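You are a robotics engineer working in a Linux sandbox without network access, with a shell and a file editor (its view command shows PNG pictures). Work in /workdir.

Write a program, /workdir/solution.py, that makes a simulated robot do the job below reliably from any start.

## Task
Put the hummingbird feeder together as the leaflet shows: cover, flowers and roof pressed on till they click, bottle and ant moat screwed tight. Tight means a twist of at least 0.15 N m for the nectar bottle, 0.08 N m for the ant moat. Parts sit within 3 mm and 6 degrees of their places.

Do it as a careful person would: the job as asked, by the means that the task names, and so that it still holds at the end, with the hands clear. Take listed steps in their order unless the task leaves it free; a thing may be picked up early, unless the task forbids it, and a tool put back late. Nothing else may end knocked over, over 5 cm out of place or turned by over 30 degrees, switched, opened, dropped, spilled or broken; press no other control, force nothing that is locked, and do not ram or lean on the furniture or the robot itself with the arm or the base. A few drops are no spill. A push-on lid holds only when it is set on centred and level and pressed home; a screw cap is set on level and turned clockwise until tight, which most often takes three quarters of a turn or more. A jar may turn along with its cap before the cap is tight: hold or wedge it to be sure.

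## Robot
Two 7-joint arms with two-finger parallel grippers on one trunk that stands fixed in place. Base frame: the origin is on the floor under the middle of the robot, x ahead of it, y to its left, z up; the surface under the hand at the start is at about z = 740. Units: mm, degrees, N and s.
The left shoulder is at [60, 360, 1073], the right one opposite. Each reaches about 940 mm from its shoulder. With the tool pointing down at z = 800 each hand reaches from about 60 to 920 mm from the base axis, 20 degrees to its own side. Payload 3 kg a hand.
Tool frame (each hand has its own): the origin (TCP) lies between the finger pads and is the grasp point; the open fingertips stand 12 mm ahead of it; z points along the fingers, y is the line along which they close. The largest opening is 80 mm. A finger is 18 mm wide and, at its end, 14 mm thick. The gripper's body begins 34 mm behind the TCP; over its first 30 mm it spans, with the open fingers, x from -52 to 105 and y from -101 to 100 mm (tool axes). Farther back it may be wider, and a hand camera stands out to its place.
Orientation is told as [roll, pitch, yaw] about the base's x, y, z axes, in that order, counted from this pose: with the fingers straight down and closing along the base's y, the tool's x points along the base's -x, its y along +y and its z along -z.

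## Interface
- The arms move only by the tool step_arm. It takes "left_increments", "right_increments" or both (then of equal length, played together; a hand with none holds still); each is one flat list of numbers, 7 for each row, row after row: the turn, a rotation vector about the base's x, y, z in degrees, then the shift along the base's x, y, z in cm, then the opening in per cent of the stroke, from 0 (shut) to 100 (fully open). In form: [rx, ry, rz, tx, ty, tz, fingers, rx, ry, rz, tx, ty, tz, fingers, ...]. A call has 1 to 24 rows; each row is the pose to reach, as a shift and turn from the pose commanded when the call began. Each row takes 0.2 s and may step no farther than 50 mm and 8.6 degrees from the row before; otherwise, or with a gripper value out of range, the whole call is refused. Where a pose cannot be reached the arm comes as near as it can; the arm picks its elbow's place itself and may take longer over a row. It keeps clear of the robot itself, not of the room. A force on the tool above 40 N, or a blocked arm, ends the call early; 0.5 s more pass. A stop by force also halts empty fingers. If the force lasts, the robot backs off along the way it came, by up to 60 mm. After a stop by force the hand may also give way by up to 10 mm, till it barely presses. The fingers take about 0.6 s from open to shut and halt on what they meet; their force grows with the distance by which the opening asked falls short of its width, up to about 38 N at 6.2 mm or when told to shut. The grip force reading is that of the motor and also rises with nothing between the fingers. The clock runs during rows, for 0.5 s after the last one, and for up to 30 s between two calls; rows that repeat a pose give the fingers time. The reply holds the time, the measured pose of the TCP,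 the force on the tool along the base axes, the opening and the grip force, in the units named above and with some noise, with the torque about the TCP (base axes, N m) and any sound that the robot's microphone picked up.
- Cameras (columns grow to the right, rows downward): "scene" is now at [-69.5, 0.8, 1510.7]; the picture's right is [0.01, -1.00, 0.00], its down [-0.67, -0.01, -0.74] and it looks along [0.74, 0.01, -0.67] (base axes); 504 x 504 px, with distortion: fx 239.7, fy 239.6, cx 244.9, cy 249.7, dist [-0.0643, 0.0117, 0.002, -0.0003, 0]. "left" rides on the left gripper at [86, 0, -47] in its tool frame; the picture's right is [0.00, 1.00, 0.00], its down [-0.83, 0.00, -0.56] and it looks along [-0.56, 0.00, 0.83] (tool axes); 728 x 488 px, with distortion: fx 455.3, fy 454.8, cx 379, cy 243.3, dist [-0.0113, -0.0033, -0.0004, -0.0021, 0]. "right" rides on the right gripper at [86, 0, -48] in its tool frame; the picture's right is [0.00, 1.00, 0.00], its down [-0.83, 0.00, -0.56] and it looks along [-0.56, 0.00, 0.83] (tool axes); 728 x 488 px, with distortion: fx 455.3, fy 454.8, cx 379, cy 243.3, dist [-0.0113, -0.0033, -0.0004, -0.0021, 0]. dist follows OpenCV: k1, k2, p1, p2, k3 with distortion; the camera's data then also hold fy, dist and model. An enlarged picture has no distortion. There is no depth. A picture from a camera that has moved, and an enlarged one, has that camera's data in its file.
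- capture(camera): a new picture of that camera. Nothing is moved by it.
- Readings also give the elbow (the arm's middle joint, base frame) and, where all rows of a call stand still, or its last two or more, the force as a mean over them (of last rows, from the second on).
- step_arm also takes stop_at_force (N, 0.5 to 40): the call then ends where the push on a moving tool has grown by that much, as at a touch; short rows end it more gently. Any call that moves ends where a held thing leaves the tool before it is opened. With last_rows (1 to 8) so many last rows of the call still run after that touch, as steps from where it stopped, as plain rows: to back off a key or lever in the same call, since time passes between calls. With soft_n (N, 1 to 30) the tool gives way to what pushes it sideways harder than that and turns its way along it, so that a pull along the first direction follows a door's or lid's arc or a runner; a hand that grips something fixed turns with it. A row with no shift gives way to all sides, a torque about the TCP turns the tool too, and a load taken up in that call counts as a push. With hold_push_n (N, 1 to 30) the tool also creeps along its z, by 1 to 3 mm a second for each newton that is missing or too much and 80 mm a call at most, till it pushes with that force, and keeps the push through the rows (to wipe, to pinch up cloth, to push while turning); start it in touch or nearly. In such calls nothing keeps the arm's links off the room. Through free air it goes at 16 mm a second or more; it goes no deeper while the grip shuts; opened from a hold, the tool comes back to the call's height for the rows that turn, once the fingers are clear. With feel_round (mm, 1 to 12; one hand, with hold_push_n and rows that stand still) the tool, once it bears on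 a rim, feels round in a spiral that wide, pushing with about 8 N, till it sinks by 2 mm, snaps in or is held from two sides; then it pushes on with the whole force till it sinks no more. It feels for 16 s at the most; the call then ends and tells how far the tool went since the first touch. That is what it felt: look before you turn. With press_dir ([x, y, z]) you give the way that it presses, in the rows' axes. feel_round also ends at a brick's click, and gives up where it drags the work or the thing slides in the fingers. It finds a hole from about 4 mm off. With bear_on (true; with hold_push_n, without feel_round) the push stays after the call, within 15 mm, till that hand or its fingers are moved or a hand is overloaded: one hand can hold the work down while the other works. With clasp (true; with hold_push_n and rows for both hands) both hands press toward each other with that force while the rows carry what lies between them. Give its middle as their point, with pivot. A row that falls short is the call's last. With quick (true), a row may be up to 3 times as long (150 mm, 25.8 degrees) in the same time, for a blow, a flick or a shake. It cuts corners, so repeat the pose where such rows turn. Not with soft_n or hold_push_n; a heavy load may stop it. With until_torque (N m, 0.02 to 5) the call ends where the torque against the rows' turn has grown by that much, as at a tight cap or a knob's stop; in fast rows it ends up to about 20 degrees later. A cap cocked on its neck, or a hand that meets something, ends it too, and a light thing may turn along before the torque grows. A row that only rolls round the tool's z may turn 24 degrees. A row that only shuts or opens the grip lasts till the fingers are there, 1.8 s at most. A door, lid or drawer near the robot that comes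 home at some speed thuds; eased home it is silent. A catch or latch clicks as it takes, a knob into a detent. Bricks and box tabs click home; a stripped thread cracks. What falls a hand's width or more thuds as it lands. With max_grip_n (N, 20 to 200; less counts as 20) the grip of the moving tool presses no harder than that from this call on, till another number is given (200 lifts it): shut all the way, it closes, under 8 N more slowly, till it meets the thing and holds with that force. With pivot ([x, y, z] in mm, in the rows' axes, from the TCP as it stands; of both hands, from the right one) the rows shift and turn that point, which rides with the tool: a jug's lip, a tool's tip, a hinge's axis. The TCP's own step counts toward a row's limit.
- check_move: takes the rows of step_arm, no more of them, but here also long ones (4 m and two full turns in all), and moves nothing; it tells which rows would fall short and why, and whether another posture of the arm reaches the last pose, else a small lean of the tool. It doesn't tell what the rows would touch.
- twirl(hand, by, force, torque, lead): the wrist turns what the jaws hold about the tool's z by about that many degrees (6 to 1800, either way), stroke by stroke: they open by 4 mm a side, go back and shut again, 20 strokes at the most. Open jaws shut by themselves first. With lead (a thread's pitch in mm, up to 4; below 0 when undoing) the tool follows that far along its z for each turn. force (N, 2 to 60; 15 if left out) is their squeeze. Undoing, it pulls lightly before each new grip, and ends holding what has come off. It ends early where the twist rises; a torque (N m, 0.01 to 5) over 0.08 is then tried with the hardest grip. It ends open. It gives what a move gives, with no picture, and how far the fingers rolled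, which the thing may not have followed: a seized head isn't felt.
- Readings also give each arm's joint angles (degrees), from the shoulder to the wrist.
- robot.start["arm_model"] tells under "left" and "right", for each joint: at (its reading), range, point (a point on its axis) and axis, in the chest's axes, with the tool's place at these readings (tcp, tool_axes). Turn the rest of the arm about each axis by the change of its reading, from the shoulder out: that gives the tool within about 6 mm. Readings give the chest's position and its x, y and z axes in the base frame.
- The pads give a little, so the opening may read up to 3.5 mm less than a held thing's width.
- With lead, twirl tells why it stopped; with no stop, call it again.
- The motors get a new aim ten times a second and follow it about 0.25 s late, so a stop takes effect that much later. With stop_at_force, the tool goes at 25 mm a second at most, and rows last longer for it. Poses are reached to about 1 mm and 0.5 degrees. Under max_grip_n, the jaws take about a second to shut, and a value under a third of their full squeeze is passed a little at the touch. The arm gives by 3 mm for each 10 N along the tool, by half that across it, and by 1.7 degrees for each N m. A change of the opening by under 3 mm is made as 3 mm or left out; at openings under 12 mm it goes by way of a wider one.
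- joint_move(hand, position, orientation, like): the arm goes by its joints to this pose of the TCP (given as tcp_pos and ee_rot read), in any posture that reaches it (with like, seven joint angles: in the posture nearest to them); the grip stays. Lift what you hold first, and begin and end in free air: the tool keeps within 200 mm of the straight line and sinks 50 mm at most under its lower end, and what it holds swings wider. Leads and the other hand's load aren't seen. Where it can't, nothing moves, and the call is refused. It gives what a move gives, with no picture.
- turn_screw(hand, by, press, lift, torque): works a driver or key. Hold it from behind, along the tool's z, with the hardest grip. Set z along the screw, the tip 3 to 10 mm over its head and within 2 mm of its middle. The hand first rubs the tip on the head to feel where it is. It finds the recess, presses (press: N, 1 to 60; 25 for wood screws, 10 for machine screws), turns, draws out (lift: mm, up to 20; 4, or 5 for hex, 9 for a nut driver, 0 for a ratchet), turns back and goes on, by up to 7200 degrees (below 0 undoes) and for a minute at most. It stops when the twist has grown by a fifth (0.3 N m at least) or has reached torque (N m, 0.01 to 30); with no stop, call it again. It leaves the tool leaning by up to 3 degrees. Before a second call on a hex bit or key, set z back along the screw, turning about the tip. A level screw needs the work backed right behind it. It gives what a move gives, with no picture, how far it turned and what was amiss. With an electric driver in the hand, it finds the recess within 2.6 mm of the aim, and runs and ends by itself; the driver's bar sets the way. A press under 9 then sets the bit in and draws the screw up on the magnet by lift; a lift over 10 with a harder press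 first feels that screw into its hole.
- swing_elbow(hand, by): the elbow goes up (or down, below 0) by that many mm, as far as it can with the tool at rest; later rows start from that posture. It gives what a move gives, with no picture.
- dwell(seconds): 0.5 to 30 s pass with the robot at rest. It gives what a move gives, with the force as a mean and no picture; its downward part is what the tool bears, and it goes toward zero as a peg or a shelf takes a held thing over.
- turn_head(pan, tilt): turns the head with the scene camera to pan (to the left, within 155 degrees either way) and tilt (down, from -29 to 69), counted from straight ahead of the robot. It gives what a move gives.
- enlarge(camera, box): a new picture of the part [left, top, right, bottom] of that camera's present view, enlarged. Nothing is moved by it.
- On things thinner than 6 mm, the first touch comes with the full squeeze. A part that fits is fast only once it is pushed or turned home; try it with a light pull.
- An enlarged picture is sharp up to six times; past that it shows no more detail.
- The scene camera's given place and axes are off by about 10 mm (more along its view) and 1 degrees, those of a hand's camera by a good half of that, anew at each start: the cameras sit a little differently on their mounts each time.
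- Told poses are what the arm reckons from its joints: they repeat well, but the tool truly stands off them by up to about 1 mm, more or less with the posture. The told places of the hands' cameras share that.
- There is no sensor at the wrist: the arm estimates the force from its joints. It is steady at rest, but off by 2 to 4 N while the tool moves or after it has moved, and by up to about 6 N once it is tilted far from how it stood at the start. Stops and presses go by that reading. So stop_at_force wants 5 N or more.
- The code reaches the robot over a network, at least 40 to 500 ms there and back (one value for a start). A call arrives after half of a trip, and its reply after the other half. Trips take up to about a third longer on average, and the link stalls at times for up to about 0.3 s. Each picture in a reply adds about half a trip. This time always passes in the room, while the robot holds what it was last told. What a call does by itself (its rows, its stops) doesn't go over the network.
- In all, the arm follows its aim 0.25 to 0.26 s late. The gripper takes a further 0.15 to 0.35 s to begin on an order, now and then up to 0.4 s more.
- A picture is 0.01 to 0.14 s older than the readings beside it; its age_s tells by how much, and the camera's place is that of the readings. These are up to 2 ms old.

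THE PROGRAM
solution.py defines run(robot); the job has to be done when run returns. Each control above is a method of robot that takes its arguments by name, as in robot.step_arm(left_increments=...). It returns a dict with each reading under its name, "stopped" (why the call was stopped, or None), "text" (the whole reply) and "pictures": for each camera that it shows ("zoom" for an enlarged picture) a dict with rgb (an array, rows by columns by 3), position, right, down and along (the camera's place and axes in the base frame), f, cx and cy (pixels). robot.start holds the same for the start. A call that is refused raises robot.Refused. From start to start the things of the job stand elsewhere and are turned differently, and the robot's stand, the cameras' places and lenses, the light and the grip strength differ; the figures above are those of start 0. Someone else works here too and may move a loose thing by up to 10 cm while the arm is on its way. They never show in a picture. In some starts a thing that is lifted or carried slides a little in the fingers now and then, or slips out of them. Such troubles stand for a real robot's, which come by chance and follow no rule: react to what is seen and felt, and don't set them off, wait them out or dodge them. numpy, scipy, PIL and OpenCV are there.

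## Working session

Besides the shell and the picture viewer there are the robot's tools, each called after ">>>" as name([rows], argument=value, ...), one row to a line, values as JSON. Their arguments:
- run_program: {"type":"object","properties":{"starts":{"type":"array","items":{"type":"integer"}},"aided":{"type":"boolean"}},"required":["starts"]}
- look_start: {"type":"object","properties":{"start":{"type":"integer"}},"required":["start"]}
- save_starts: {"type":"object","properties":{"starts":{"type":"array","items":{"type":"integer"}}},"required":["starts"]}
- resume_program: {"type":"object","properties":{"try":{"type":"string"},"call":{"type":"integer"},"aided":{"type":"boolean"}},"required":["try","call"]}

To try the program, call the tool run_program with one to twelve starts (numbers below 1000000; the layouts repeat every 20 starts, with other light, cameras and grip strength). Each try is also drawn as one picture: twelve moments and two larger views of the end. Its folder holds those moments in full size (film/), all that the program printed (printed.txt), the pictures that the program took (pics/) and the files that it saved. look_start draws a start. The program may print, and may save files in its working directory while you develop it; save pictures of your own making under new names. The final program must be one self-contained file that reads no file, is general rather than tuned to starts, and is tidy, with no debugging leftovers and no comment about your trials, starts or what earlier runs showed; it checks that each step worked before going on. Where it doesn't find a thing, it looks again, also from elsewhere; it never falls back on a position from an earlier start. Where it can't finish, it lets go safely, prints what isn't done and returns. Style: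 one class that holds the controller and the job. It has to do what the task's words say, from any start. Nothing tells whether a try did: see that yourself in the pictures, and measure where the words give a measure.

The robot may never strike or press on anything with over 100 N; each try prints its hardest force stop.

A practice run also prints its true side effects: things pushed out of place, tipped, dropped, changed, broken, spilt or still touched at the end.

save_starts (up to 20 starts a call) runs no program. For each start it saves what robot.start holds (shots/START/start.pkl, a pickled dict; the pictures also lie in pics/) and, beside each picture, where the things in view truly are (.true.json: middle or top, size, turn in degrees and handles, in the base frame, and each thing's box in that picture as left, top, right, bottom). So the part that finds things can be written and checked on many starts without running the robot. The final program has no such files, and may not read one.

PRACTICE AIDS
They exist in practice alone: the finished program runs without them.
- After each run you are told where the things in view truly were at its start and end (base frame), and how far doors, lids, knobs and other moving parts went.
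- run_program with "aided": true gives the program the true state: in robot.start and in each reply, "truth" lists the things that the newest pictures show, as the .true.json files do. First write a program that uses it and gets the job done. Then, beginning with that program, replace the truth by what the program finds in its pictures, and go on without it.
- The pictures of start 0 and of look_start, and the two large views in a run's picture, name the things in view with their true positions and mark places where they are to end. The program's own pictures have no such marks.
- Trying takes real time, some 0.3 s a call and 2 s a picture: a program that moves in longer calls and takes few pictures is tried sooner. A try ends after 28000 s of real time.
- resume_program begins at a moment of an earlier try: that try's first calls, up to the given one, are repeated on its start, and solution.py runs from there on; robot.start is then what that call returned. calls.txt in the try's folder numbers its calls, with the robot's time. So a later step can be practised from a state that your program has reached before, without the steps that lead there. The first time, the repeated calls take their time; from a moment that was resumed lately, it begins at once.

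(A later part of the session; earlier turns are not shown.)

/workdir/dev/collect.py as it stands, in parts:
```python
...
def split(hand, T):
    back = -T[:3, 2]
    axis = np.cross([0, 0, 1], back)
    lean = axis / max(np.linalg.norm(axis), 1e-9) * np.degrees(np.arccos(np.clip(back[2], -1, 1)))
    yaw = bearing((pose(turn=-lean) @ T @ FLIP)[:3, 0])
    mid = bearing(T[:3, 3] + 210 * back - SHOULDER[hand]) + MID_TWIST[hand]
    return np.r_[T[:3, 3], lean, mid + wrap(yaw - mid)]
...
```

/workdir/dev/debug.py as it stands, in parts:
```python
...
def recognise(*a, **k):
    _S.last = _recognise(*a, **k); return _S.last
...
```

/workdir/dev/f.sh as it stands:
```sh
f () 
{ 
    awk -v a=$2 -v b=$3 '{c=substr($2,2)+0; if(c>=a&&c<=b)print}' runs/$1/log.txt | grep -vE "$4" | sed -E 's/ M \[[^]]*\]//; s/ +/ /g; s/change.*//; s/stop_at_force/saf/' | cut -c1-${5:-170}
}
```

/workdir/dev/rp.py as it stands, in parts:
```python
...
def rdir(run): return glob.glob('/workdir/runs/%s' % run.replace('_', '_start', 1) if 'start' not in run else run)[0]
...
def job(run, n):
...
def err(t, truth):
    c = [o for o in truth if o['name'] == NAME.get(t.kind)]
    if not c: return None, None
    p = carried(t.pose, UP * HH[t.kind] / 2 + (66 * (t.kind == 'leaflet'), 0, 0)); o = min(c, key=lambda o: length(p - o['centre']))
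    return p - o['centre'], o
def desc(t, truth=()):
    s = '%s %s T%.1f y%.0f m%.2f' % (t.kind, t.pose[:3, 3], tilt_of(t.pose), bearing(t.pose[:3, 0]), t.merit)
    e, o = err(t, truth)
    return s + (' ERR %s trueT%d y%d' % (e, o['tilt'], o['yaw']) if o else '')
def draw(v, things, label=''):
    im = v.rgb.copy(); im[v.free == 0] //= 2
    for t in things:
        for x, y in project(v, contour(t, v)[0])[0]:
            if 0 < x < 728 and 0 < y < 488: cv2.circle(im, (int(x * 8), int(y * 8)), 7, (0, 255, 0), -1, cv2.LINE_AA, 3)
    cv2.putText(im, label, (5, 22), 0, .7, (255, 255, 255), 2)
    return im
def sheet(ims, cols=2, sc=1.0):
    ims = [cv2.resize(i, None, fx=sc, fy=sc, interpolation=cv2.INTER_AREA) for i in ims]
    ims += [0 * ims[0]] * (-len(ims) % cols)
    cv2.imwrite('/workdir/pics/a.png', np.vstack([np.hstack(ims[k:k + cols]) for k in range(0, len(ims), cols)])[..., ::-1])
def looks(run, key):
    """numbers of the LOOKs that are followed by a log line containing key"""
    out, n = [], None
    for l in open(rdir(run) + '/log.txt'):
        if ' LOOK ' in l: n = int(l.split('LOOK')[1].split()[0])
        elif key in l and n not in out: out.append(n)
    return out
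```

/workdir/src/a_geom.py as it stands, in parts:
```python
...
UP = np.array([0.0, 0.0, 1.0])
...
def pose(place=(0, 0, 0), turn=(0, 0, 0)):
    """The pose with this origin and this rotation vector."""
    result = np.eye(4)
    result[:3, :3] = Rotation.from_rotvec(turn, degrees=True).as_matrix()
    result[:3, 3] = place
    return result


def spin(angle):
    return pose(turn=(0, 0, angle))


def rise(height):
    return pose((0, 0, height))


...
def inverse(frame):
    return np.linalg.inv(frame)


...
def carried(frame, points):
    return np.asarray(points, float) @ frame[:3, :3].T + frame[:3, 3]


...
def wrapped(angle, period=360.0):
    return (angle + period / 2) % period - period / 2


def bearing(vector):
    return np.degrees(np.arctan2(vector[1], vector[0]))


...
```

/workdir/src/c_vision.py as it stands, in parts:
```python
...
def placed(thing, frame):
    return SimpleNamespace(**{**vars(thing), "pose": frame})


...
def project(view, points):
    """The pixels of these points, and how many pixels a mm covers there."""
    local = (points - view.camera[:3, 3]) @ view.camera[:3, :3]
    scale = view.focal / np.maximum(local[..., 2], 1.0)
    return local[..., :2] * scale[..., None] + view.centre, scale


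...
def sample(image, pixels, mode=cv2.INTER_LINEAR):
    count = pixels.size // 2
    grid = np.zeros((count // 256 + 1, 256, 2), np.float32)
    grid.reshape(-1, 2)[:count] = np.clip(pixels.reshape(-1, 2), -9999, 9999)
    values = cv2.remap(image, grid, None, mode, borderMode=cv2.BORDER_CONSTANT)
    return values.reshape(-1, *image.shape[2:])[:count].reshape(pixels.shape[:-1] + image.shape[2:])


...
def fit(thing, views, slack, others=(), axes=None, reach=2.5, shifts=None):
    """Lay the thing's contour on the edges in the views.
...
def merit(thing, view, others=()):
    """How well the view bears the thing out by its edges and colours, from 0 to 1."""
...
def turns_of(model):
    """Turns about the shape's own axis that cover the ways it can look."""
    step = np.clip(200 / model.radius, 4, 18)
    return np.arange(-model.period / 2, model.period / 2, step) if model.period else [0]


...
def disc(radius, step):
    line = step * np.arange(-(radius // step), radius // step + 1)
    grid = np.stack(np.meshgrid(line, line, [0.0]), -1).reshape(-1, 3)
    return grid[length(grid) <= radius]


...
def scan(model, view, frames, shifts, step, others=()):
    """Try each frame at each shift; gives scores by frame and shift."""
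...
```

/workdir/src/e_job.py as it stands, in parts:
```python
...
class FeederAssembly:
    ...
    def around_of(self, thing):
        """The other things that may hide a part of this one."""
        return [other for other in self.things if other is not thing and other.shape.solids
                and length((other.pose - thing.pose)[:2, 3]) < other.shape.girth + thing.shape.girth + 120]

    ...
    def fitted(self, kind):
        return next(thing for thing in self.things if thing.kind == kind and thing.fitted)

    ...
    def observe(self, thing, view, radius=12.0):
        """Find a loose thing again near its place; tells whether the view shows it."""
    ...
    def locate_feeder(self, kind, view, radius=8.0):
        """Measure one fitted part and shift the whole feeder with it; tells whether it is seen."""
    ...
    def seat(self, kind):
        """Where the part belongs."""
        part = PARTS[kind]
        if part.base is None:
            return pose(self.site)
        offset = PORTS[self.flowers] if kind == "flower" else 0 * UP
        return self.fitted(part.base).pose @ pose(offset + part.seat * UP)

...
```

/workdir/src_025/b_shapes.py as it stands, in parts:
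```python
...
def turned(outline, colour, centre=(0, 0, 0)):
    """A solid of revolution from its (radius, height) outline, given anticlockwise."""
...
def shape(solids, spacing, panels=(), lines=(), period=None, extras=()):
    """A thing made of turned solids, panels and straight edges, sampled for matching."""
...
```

```bash
cd /workdir && . dev/f.sh; f 028_start6 84 104 "bear" 150; cat > dev/t3.py <<'E'
exec(open('dev/rp.py').read())
n=[int(l.split('LOOK')[1].split()[0]) for l in open('runs/028_start6/log.txt') if ' LOOK ' in l and l.split()[1]=='c96'][0]
j,v=job('028_6',n); c=j.fitted('cover'); print(desc(c,v.truth))
others=j.around_of(c); print([o.kind for o in others])
place=c.pose[:3,3]*[1,1,0]
turns=[t for t in turns_of(c.shape)]
frames=[pose(-place)@c.pose@spin(t) for t in turns]
s=scan(c,v,frames,place+disc(8,1.5),1.5,others); print(np.round(s.max(1)*100), turns)
ims=[]
for t,f,sc in zip(turns,frames,s):
    if abs(t)<13:
        th=placed(c,pose((place+disc(8,1.5))[sc.argmax()])@f); fit(th,[v],[4,4,.1,.01,.01,4],others,reach=1.8); th.merit=merit(th,v,others); print(t,desc(th,v.truth))
j.locate_feeder('cover',v)
sheet([draw(v,[c]),v.rgb],2)
E
python3 dev/t3.py
```

```text
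 205.1 c86 LOOK 24 left [443.7 101.7 909.1] tw1 sl0 j7 -44.7 cpu104
 205.1 c86 feeder True cover [440.7 110.8 768. ] T0.1 y-42 m0.82 ERR [-0.3 0.8 -0. ] trueT0 y-95 merit 0.78
 205.1 c86 measure True [-0.2 -0.3 1.8] cover [440.7 111. 769.8] T0.1 y30 m0.89 ERR [-0.3 1. 1.8] trueT0 y-95
 205.1 c86 ===== plug_in flower
 205.1 c86 plan left flower [ 405.6 -123. 740. ] T0.0 y-50 m0.90 ERR [-0.4 2. 0. ] trueT0 y-14 cost6.7 open40 slant0 pitch0 gz19.4 tw-4
 210.2 c88 LOOK 25 left [ 405.4 -122.2 869.7] tw-4 sl0 j7 -56.9 cpu106
 210.2 c88 observe True flower [ 405.7 -124.5 740.1] T0.0 y-50 m0.93 ERR [-0.3 0.5 0.1] trueT0 y-14
 210.2 c88 observe True flower [ 435.4 -203.3 739.9] T0.0 y5 m0.92 ERR [-0.6 -0.3 -0.1] trueT0 y42
 210.2 c88 observe True flower tray [ 607.6 -179.7 740.1] T0.0 y-1 m0.74
 210.2 c88 plan left flower [ 405.7 -124.5 740.1] T0.0 y-50 m0.93 ERR [-0.3 0.5 0.1] trueT0 y-14 cost6.3 open40 slant0 pitch0 gz19.4 tw-5
 214.6 c90 LOOK 26 left [ 405.1 -123.7 793.3] tw-5 sl0 j7 -60.2 cpu109
 214.6 c90 observe True flower [ 405.8 -124. 740. ] T0.0 y22 m0.92 ERR [-0.2 1. 0. ] trueT0 y-14
 214.6 c90 plan left flower [ 405.7 -124.3 740. ] T0.0 y22 m0.92 ERR [-0.3 0.7 -0. ] trueT0 y-14 cost6.3 open40 slant0 pitch0 gz19.4 tw-5
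 219.8 c92 ARM left {'saf': 7} [405.8, -124.0, 758.8] [0.0, -0.2, -103.8] F [2.3, 1.8, -2.0] w 39.6 []
 221.1 c93 ARM left {} [405.8, -124.0, 758.9] [0.0, -0.2, -103.8] F [2.2, 1.9, -1.9] w 28.3 []
 222.7 c94 INHAND flower true [-0.2 0.4 6.5] believed [-0.3 -0. 6.9] tilt 0 slant0 z788
 225.4 c96 LOOK 27 left [474.4 132.2 849.1] tw-45 sl0 j7 -97.4 cpu110
 225.4 c96 held True m0.77 flower [474.4 132.1 831.3] T0.3 y8 m0.92 ERR [-0.6 0.1 1.3] trueT0 y-29 
 225.4 c96 feeder True cover [440.9 111.3 768. ] T0.0 y35 m0.82 ERR [-0.1 1.3 -0. ] trueT0 y-95 merit 0.68
 231.0 c99 ARM left {'saf': 7} [473.2, 134.2, 803.9] [0.4, -0.6, -116.6] F [1.6, 0.1, 0.3] w 28.3 ['stopped in row 5 (left hand): touch']
 232.4 c100 ARM left {'saf': 7} [473.3, 134.1, 803.9] [0.4, -0.6, -116.5] F [1.8, 0.1, 0.7] w 28.3 ['stopped in row 4 (left hand): touch']
 232.4 c101 LOOK 28 left [473.3 134.1 803.9] tw-43 sl1 j7 -100.1 cpu111
 232.4 c101 held True m0.80 flower [473.5 134. 786.1] T0.5 y10 m0.92 ERR [-0.6 1. 1.1] trueT0 y-27 
 236.7 c104 ARM left {'saf': 7} [474.4, 135.5, 803.8] [-0.1, -0.5, -116.5] F [2.3, -0.3, -0.3] w 28.3 ['stopped in row 5 (left hand): touch']
cover [440.7 111.  768. ] T0.0 y30 m0.82 ERR [-0.3  1.  -0. ] trueT0 y-95
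['basin', 'ring', 'flower', 'flower tray']
[50. 52. 51. 46. 48. 45. 48. 54. 62. 72. 64. 55. 47. 50. 54. 53. 53. 50.] [np.float64(-36.0), np.float64(-32.0), np.float64(-28.0), np.float64(-24.0), np.float64(-20.0), np.float64(-16.0), np.float64(-12.0), np.float64(-8.0), np.float64(-4.0), np.float64(0.0), np.float64(4.0), np.float64(8.0), np.float64(12.0), np.float64(16.0), np.float64(20.0), np.float64(24.0), np.float64(28.0), np.float64(32.0)]
-12.0 cover [440.9 111.3 768.1] T0.0 y19 m0.54 ERR [-0.1  1.3  0.1] trueT0 y-95
-8.0 cover [440.9 111.3 768.1] T0.0 y23 m0.62 ERR [-0.1  1.3  0.1] trueT0 y-95
-4.0 cover [440.9 111.3 768.1] T0.0 y26 m0.67 ERR [-0.1  1.3  0.1] trueT0 y-95
0.0 cover [441.  111.3 768.1] T0.0 y30 m0.67 ERR [-0.   1.3  0.1] trueT0 y-95
4.0 cover [440.9 111.3 768.1] T0.0 y35 m0.67 ERR [-0.1  1.3  0.1] trueT0 y-95
8.0 cover [440.9 111.3 768.1] T0.0 y37 m0.64 ERR [-0.1  1.3  0.1] trueT0 y-95
12.0 cover [440.9 111.3 768.1] T0.0 y44 m0.56 ERR [-0.1  1.3  0.1] trueT0 y-95
```

View /workdir/pics/a.png

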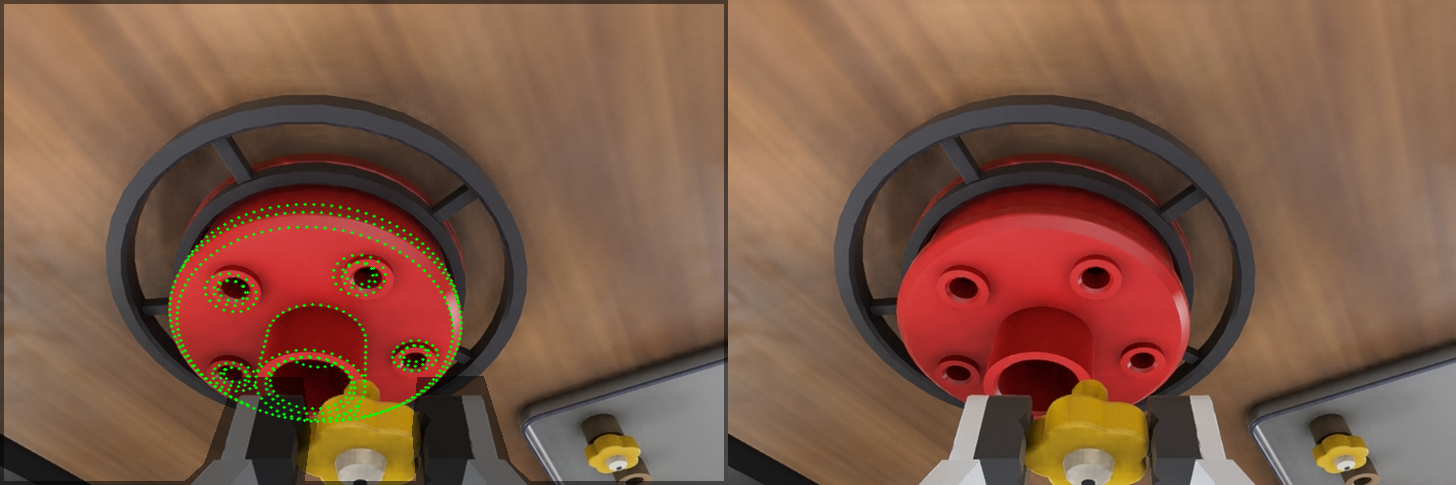

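```bash
cd /workdir && nproc && cat > dev/t_yaw.py <<'E'
exec(open('dev/rp.py').read())
from multiprocessing import Pool
cv2.setNumThreads(1)
def one(a):
    run,n=a
    j,v=job(run,n); c=j.fitted('cover'); e,o=err(c,v.truth)
    if o is None or j.flowers==5 and n%3: return None
    others=j.around_of(c); place=c.pose[:3,3]*[1,1,0]; out=[]
    for step,tries in ((4,2),(2,1),(3,1)):
        t0=time.process_time()
        frames=[pose(-place)@c.pose@spin(t+1.3) for t in np.arange(-36,36,step)]
        f=recognise(c,v,frames,place+disc(8,1.5),1.5,[4,4,.1,.01,.01,4],others,tries=tries)
        out+=[wrapped(bearing(f.pose[:3,0])-(o['yaw']-90),72), f.merit, time.process_time()-t0]
    return [int(run[4:]),n,j.flowers,j.grip is not None]+out
jobs=[(r,n) for r in ('028_1','028_3','028_5','028_6','028_7','028_8','028_9','028_12') for n in looks(r,'feeder True cover')]
with Pool(8) as p: R=np.array([r for r in p.map(one,jobs) if r],float)
np.save('dev/yaw.npy',R)
for k in (4,7,10): print('rms %.2f max %.1f n>2: %d of %d  merit min %.2f cpu %.1f'%(np.sqrt((R[:,k]**2).mean()),abs(R[:,k]).max(),(abs(R[:,k])>2).sum(),len(R),R[:,k+1].min(),R[:,k+2].mean()))
np.set_printoptions(precision=2); print(R[(abs(R[:,[4,7,10]])>1.8).any(1)][:,[0,1,2,3,4,5,7,8,10,11]])
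E
OMP_NUM_THREADS=1 timeout 560 python3 dev/t_yaw.py
```

```text
2
rms 0.49 max 1.6 n>2: 0 of 138  merit min 0.60 cpu 0.9
rms 0.36 max 1.5 n>2: 0 of 138  merit min 0.58 cpu 1.4
rms 0.35 max 1.0 n>2: 0 of 138  merit min 0.58 cpu 1.0
[]
```

```bash
cd /workdir && cat > dev/t3.py <<'E'
exec(open('dev/rp.py').read())
ims=[]
for run in ('028_9','028_12'):
    for key in ('observe True bottle','held True m0.{} bottle','measure True'):
        pass
    ns=looks(run,'observe True bottle')[-1:]+looks(run,' bottle [')[-1:]
    L=[l for l in open(rdir(run)+'/log.txt')]
    held=[]; n=0
    for l in L:
        if ' LOOK ' in l: n=int(l.split('LOOK')[1].split()[0])
        if ' held ' in l and 'bottle' in l: held.append(n); print(l[:150])
    meas=[]
    for l in L:
        if ' LOOK ' in l: n=int(l.split('LOOK')[1].split()[0])
        if ' measure ' in l and 'bottle' in l: meas.append(n)
    for n in (ns[0],held[0],meas[-1]):
        j,v=job(run,n); b=[t for t in j.things if t.kind=='bottle'][0]
        o=err(b,v.truth)[1]; b.pose[:3,3]=np.array(o['centre'])-64*UP
        ims.append(draw(v,[b],'%s %d'%(run,n)))
sheet(ims,3,0.9)
E
python3 dev/t3.py; cat dev/dims.py | head -60
```

```text
 529.3 c281     held True m0.57 bottle [462.9 129.4 853.7] T0.1 y40 m0.72 ERR [-0.  -1.7  1.7] trueT0 y-48 change [0.1 0.3 0.1] [ 0.2 -0.  -0.7]

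 576.5 c244     held True m0.62 bottle [430.6 227.  853.2] T0.2 y47 m0.71 ERR [0.8 0.1 1.2] trueT0 y-44 change [-0.   0.3  0. ] [ 0.2 -0.  -0.1]

from off import *
M = pickle.load(open('/workdir/dev/mounts.pkl','rb'))
def ringfit(pairs, solid_ids, reach=1.0, n=60):
    """pairs: (thing, view, others). Regress dr,dz,dcx,dcy for each vertex of solids (pooled)."""
    sh = pairs[0][0].shape
    out=[]
    for vi,(r0,z0) in enumerate(sh.solids[solid_ids[0]].outline):
        if r0==0: continue
        A=[];b=[];w=[]
        for t,v,oth in pairs:
            for si in solid_ids:
                s=sh.solids[si]; ring=around(r0,n,z0); rad=unit(ring*[1,1,0])
                ok=np.ones(n,bool)
                for o in sh.solids:
                    if o is not s and o.colour==s.colour:
                        for st in (-.6,.6): ok&=~within(o,ring+s.centre+st*UP)
                P=carried(t.pose,ring+s.centre); ok&=~hidden(P,v.camera[:3,3],[t,*oth])
                if ok.sum()<4: continue
                R=t.pose[:3,:3]; P=P[ok]; rad=rad[ok]
                f=match_edges(v,P,np.cross(UP,rad)@R.T,reach)
                def J(d): return ((project(v,P+.1*d@R.T)[0]-f.pixels)*f.normals).sum(1)*10
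                c=unit(s.centre*[1,1,0])
                A.append(np.c_[J(rad),J(UP),J(c),J(np.cross(UP,c))]); b.append(f.offsets); w.append(f.weights)
        if not A: continue
        A=np.vstack(A);b=np.concatenate(b);w=np.concatenate(w); x=np.zeros(4)
        for it in range(10):
            ww=w/(1+((b-A@x)/.8)**2); x=np.linalg.solve(A.T@(A*ww[:,None])+np.eye(4)*1,A.T@(ww*b))
        print('  vertex',(r0,z0),'->',(r0+x[0]).round(2),(z0+x[1]).round(2),'centre rad/tan',x[2:].round(2),'n',len(b),'w',w.mean().round(2),'inl',(ww.sum()/w.sum()).round(2))
```

View /workdir/pics/a.png

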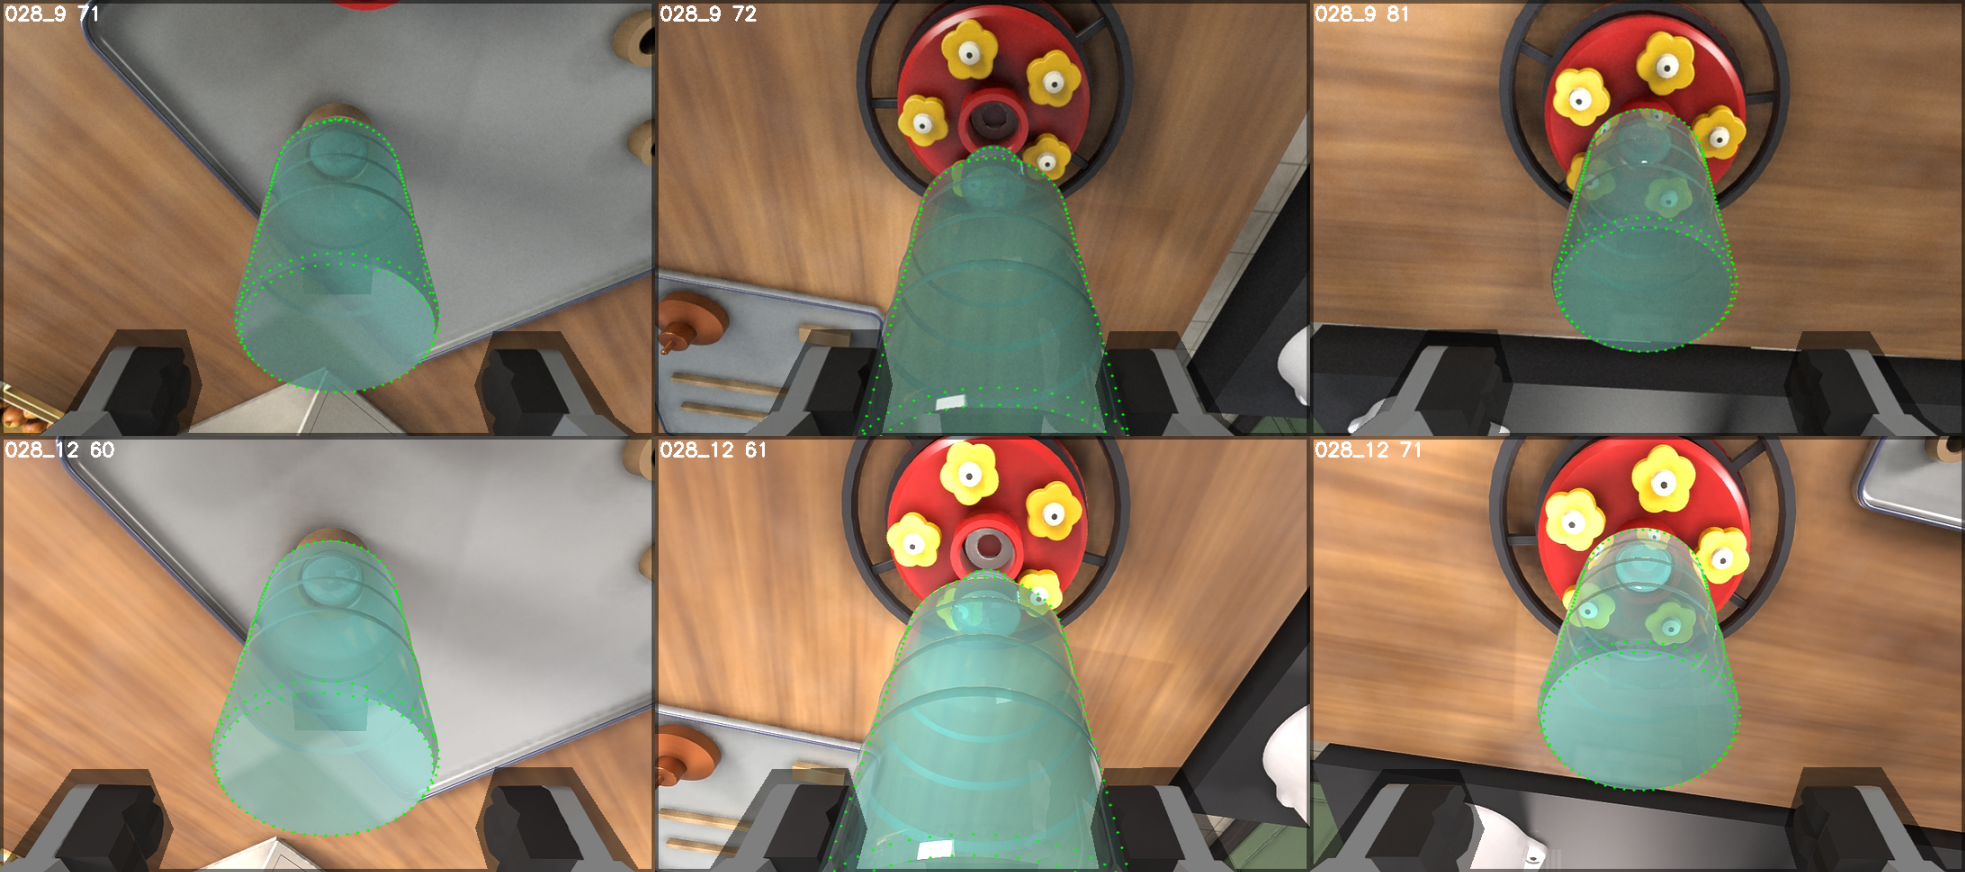

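```bash
cd /workdir && cat > dev/t3.py <<'E'
exec(open('dev/rp.py').read())
rows=[]
Z=np.arange(15,135,0.125)
for run in ('028_9','028_12','028_6','025_0','025_11','025_17'):
    L=[l for l in open(rdir(run)+'/log.txt')]; meas=[]; held=[]
    for l in L:
        if ' LOOK ' in l: n=int(l.split('LOOK')[1].split()[0])
        if ' measure ' in l and 'bottle' in l: meas.append(n)
        if ' held ' in l and 'bottle' in l: held.append(n)
    for n in looks(run,'observe True bottle')[-1:]+held[:1]+meas[-1:]:
        j,v=job(run,n); b=[t for t in j.things if t.kind=='bottle'][0]
        o=err(b,v.truth)[1]; b.pose=pose(np.array(o['centre'])-64*UP); fit(b,[v],[2,2,.01,.01,.01,1],reach=1.5)
        a0=np.radians(bearing(v.camera[:3,3]-b.pose[:3,3])); A=a0+np.radians(np.linspace(-40,40,40))
        P=np.stack([27.6*np.cos(A)[:,None]+0*Z,27.6*np.sin(A)[:,None]+0*Z,Z+0*A[:,None]],-1)
        im=sample(v.rgb,project(v,carried(b.pose,P))[0]).copy(); cv2.putText(im,'%s %d'%(run,n),(2,14),0,.45,(255,255,0),1); rows.append(im)
im=np.vstack(rows)
for z in range(20,135,5):
    x=int((z-15)*8); cv2.line(im,(x,0),(x,8),(255,0,0)); cv2.line(im,(x,len(im)-8),(x,len(im)),(255,0,0))
    if z%10==0: cv2.putText(im,str(z),(x-10,len(im)-10),0,.45,(255,0,0),1)
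sheet([im],1,1.6)
E
python3 dev/t3.py
```

```text
(no output)
```

View /workdir/pics/a.png

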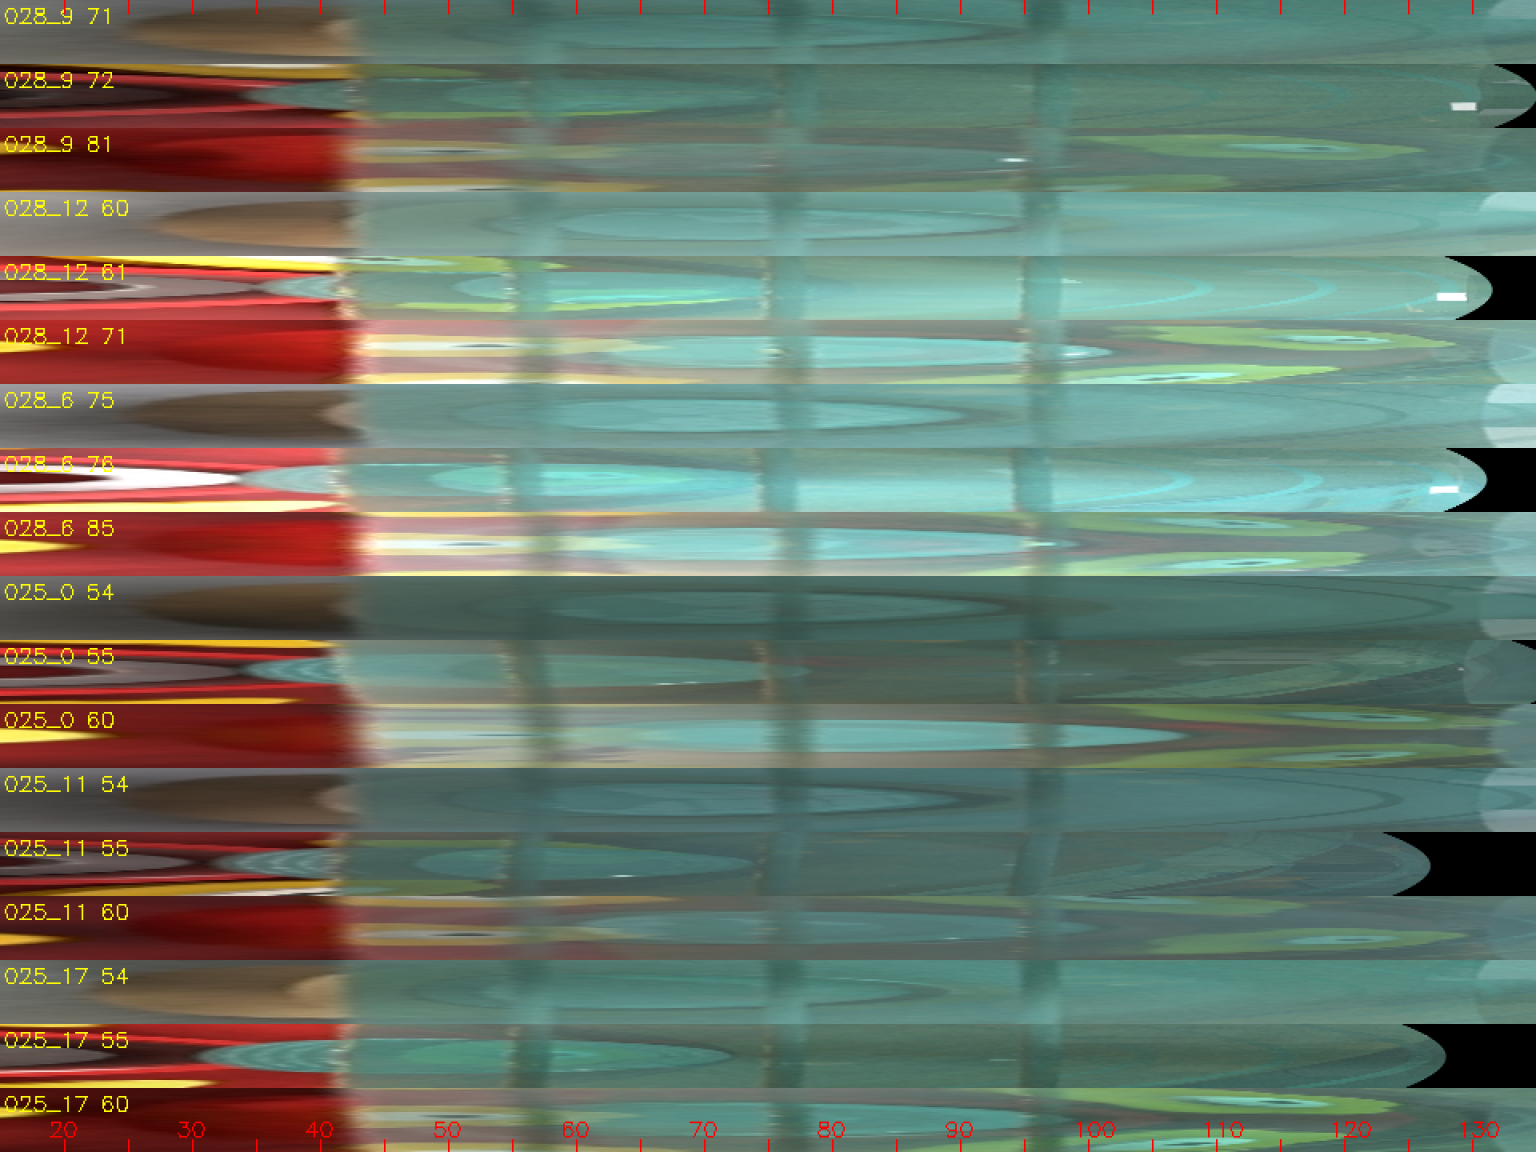

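```bash
cd /workdir && cat > dev/t_bot.py <<'E'
exec(open('dev/rp.py').read())
data=[]
for run in ('028_9','028_12','028_6','025_0','025_11','025_17','025_2'):
    meas=[]; held=[]
    for l in open(rdir(run)+'/log.txt'):
        if ' LOOK ' in l: n=int(l.split('LOOK')[1].split()[0])
        if ' measure ' in l and 'bottle' in l: meas.append(n)
        if ' held ' in l and 'bottle' in l: held.append(n)
    for typ,ns in (('obs',looks(run,'observe True bottle')[-2:]),('held',held[:1]),('meas',meas[:1]+meas[-1:])):
        for n in ns: data.append((typ,run,n,*job(run,n)))
ribs=[(27.6,z) for z in (55.2,58.2,75.2,78.2,95.1,98)]
V={'old':[(27.6, 40.6), (27.6, 126), (25.9, 128)],
 'a':[(27.6,42),*ribs,(26.6,128)], 'b':[(27.6,42),*ribs,(27.2,126),(26.2,128)], 'c':[(27.6,42),*ribs,(27,128)],'d':[(27.6,42),*ribs[::2],(26.6,128)]}
for name,o in V.items():
    sh=shape([turned([(0,0),(13,0),(13,22),*o,(0,128)],'teal')],3); R={'obs':[],'held':[],'meas':[]}
    for typ,run,n,j,v in data:
        b=[t for t in j.things if t.kind=='bottle'][0]; b.shape=sh; p0=b.pose.copy(); g0=None if j.grip is None else j.grip.copy()
        if typ=='obs': j.strayed=set(); j.observe(b,v); f=b
        elif typ=='held':
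            tool=j.tool(); fr=[tool@inverse(j.grip)]
            f=recognise(b,v,fr,np.outer(np.arange(-2,12),tool[:3,2]),1.25,[.15,.15,3,.1,.2,3],axes=tool,tries=3)
        else:
            j.locate_feeder('cover',v); seat=j.seat('bottle')
            f=recognise(b,v,[rise(h)@seat for h in np.arange(0,12,2.)],disc(6,1),1.2,[3,3,2,2,2,6],j.around_of(b),tries=3)
        R[typ].append([*err(f,v.truth)[0],f.merit]); b.pose=p0
    np.set_printoptions(precision=2)
    for typ,r in R.items():
        r=np.array(r); print(name,typ,'z %.2f +- %.2f'%(r[:,2].mean(),r[:,2].std()),'xy rms %.2f'%np.sqrt((r[:,:2]**2).sum(1).mean()),'merit %.2f min %.2f'%(r[:,3].mean(),r[:,3].min()))
E
OMP_NUM_THREADS=1 timeout 560 python3 dev/t_bot.py
```

```text
old obs z 0.68 +- 0.63 xy rms 1.71 merit 0.72 min 0.55
old held z 2.00 +- 0.85 xy rms 1.53 merit 0.64 min 0.52
old meas z 0.77 +- 0.29 xy rms 1.34 merit 0.58 min 0.53
a obs z -0.12 +- 1.96 xy rms 2.83 merit 0.70 min 0.65
a held z 0.97 +- 0.85 xy rms 1.44 merit 0.58 min 0.51
a meas z 0.45 +- 0.43 xy rms 1.55 merit 0.56 min 0.52
b obs z 0.94 +- 1.08 xy rms 2.55 merit 0.71 min 0.64
b held z 0.78 +- 0.78 xy rms 1.42 merit 0.60 min 0.50
b meas z 0.80 +- 0.34 xy rms 1.69 merit 0.57 min 0.52
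c obs z -1.14 +- 2.34 xy rms 2.87 merit 0.69 min 0.63
c held z 0.91 +- 0.96 xy rms 1.46 merit 0.59 min 0.49
c meas z 0.25 +- 0.79 xy rms 1.59 merit 0.55 min 0.51
d obs z 0.05 +- 2.09 xy rms 2.36 merit 0.72 min 0.67
d held z 0.99 +- 1.05 xy rms 1.42 merit 0.64 min 0.57
d meas z 0.09 +- 0.52 xy rms 1.39 merit 0.59 min 0.55
```

```bash
cd /workdir && cat > dev/t3.py <<'E'
exec(open('dev/rp.py').read())
rows=[]
Z=np.arange(30,135,0.125); Rr=np.arange(23,32,0.125)
for run in ('028_9','028_12','025_0','025_17'):
    for n in looks(run,'observe True bottle')[-1:]:
        j,v=job(run,n); b=[t for t in j.things if t.kind=='bottle'][0]
        o=err(b,v.truth)[1]; b.pose=pose(np.array(o['centre'])-64*UP); print(o)
        d=v.camera[:3,3]-b.pose[:3,3]; a0=np.radians(bearing(d))
        for s in (-1,1):
            A=a0+s*np.arccos(Rr/np.hypot(*d[:2]))
            P=np.stack([(Rr*np.cos(A))[:,None]+0*Z,(Rr*np.sin(A))[:,None]+0*Z,Z+0*A[:,None]],-1)
            im=sample(v.rgb,project(v,carried(b.pose,P))[0]).copy(); cv2.putText(im,'%s %d'%(run,n),(2,14),0,.45,(255,255,0),1)
            for r in (26,27,28,29): im[int((r-23)*8),::8]=(255,0,0) if r!=28 else (255,255,255)
            rows.append(im)
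im=np.vstack(rows)
for z in range(40,135,10):
    x=int((z-30)*8); cv2.putText(im,str(z),(x-10,len(im)-4),0,.45,(255,0,0),1)
sheet([im],1,1.8)
E
python3 dev/t3.py
```

```text
{'name': 'nectar bottle', 'centre': [753.0, -167.0, 808.0], 'size': [56.0, 56.0, 128.0], 'yaw': -91.0, 'tilt': 0, 'foot_top_z': [744.0, 872.0]}
{'name': 'nectar bottle', 'centre': [670.0, -65.0, 808.0], 'size': [56.0, 56.0, 128.0], 'yaw': -90.0, 'tilt': 0, 'foot_top_z': [744.0, 872.0]}
{'name': 'nectar bottle', 'centre': [772.0, -175.0, 808.0], 'size': [56.0, 56.0, 128.0], 'yaw': -96.0, 'tilt': 0, 'foot_top_z': [744.0, 872.0]}
{'name': 'nectar bottle', 'centre': [677.0, -161.0, 808.0], 'size': [56.0, 56.0, 128.0], 'yaw': -90.0, 'tilt': 0, 'foot_top_z': [744.0, 872.0]}
```

View /workdir/pics/a.png

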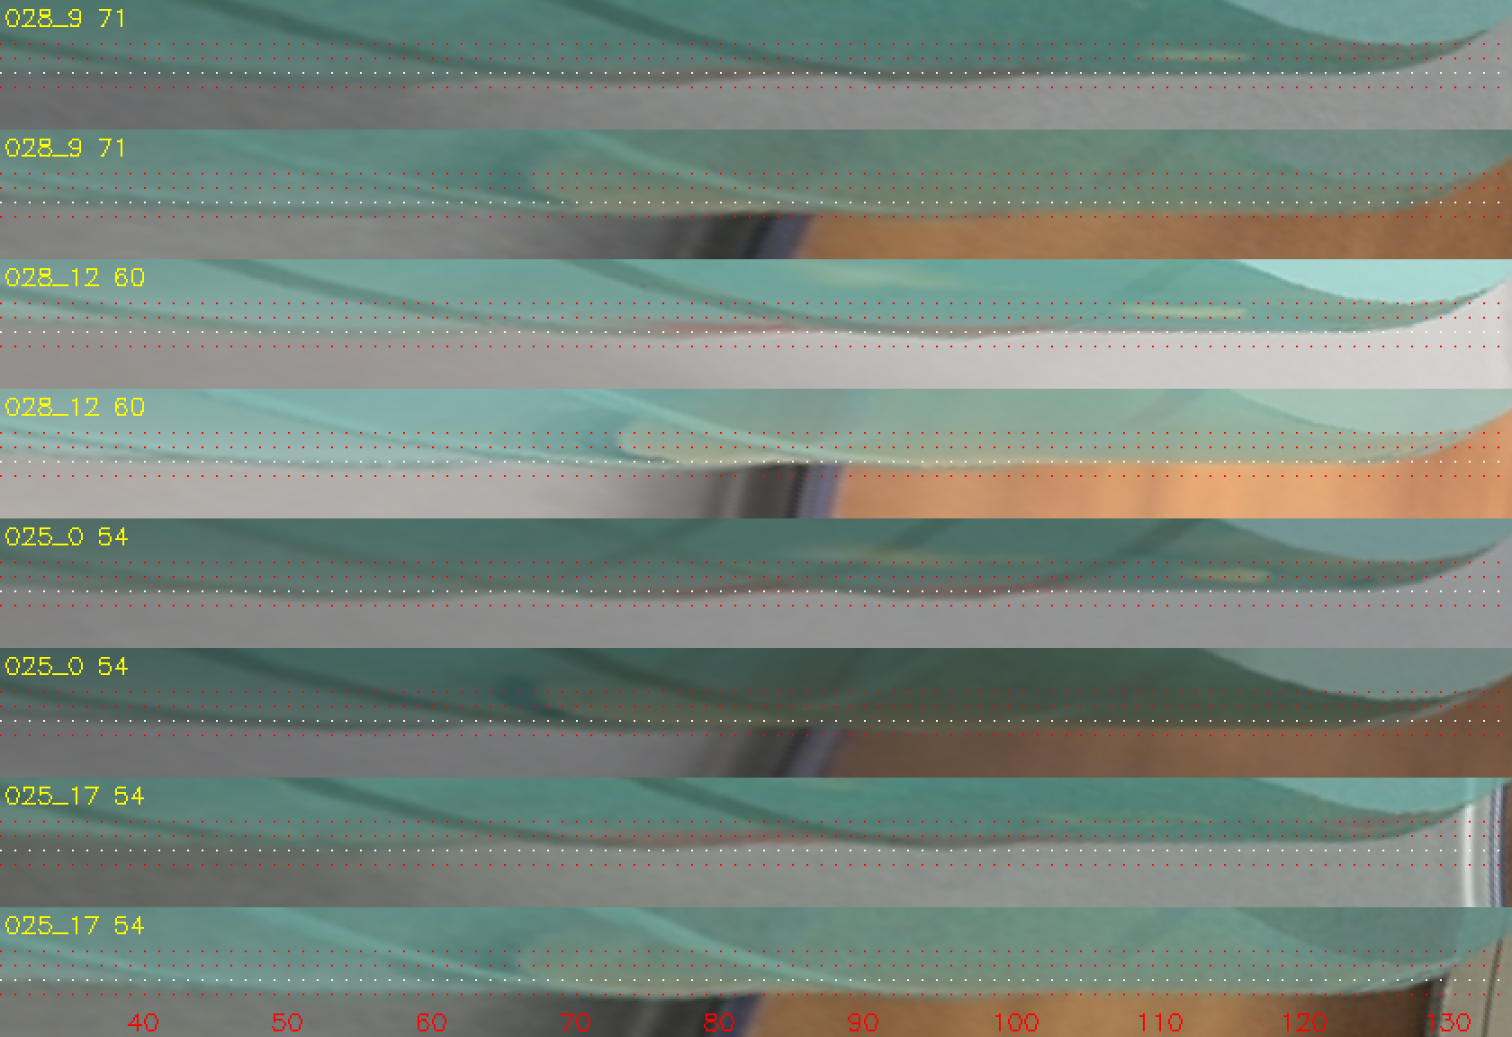

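```bash
cd /workdir && python3 - <<'E'
s=open('dev/t_bot.py').read()
a=s.index('ribs=['); b=s.index('for name,o in')
s=s[:a]+'''V={'e':[(28,42),(28,125),(26,128)],'f':[(28,43),(28,124),(26,128)],
 'g':[(28,43),*[(28,z) for z in (56,76,96)],(28,124),(26,128)],
 'h':[(28,42.5),*[(28,z) for z in (56,59,76,79,96,99)],(28,124),(26,128)],
 'i':[(28,42),*[(28,z) for z in (56,76,96)],(28,125),(26,128)]}
'''+s[b:]
open('dev/t_bot.py','w').write(s)
E
OMP_NUM_THREADS=1 timeout 560 python3 dev/t_bot.py
```

```text
e obs z -0.04 +- 0.49 xy rms 1.22 merit 0.74 min 0.55
e held z 0.84 +- 0.83 xy rms 1.46 merit 0.62 min 0.51
e meas z 0.29 +- 0.30 xy rms 0.99 merit 0.61 min 0.57
f obs z 1.43 +- 3.73 xy rms 1.39 merit 0.75 min 0.62
f held z 0.62 +- 0.65 xy rms 1.48 merit 0.61 min 0.51
f meas z 0.40 +- 0.29 xy rms 1.18 merit 0.61 min 0.56
g obs z 1.65 +- 3.68 xy rms 1.60 merit 0.74 min 0.62
g held z 0.46 +- 1.16 xy rms 1.41 merit 0.63 min 0.52
g meas z 0.51 +- 0.31 xy rms 1.30 merit 0.61 min 0.56
h obs z 0.80 +- 0.44 xy rms 1.62 merit 0.72 min 0.67
h held z -0.26 +- 1.07 xy rms 1.35 merit 0.61 min 0.49
h meas z 0.55 +- 0.32 xy rms 1.29 merit 0.59 min 0.54
i obs z 0.56 +- 0.31 xy rms 1.36 merit 0.73 min 0.70
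i held z 0.80 +- 1.26 xy rms 1.46 merit 0.62 min 0.51
i meas z 0.40 +- 0.28 xy rms 1.20 merit 0.60 min 0.55
```

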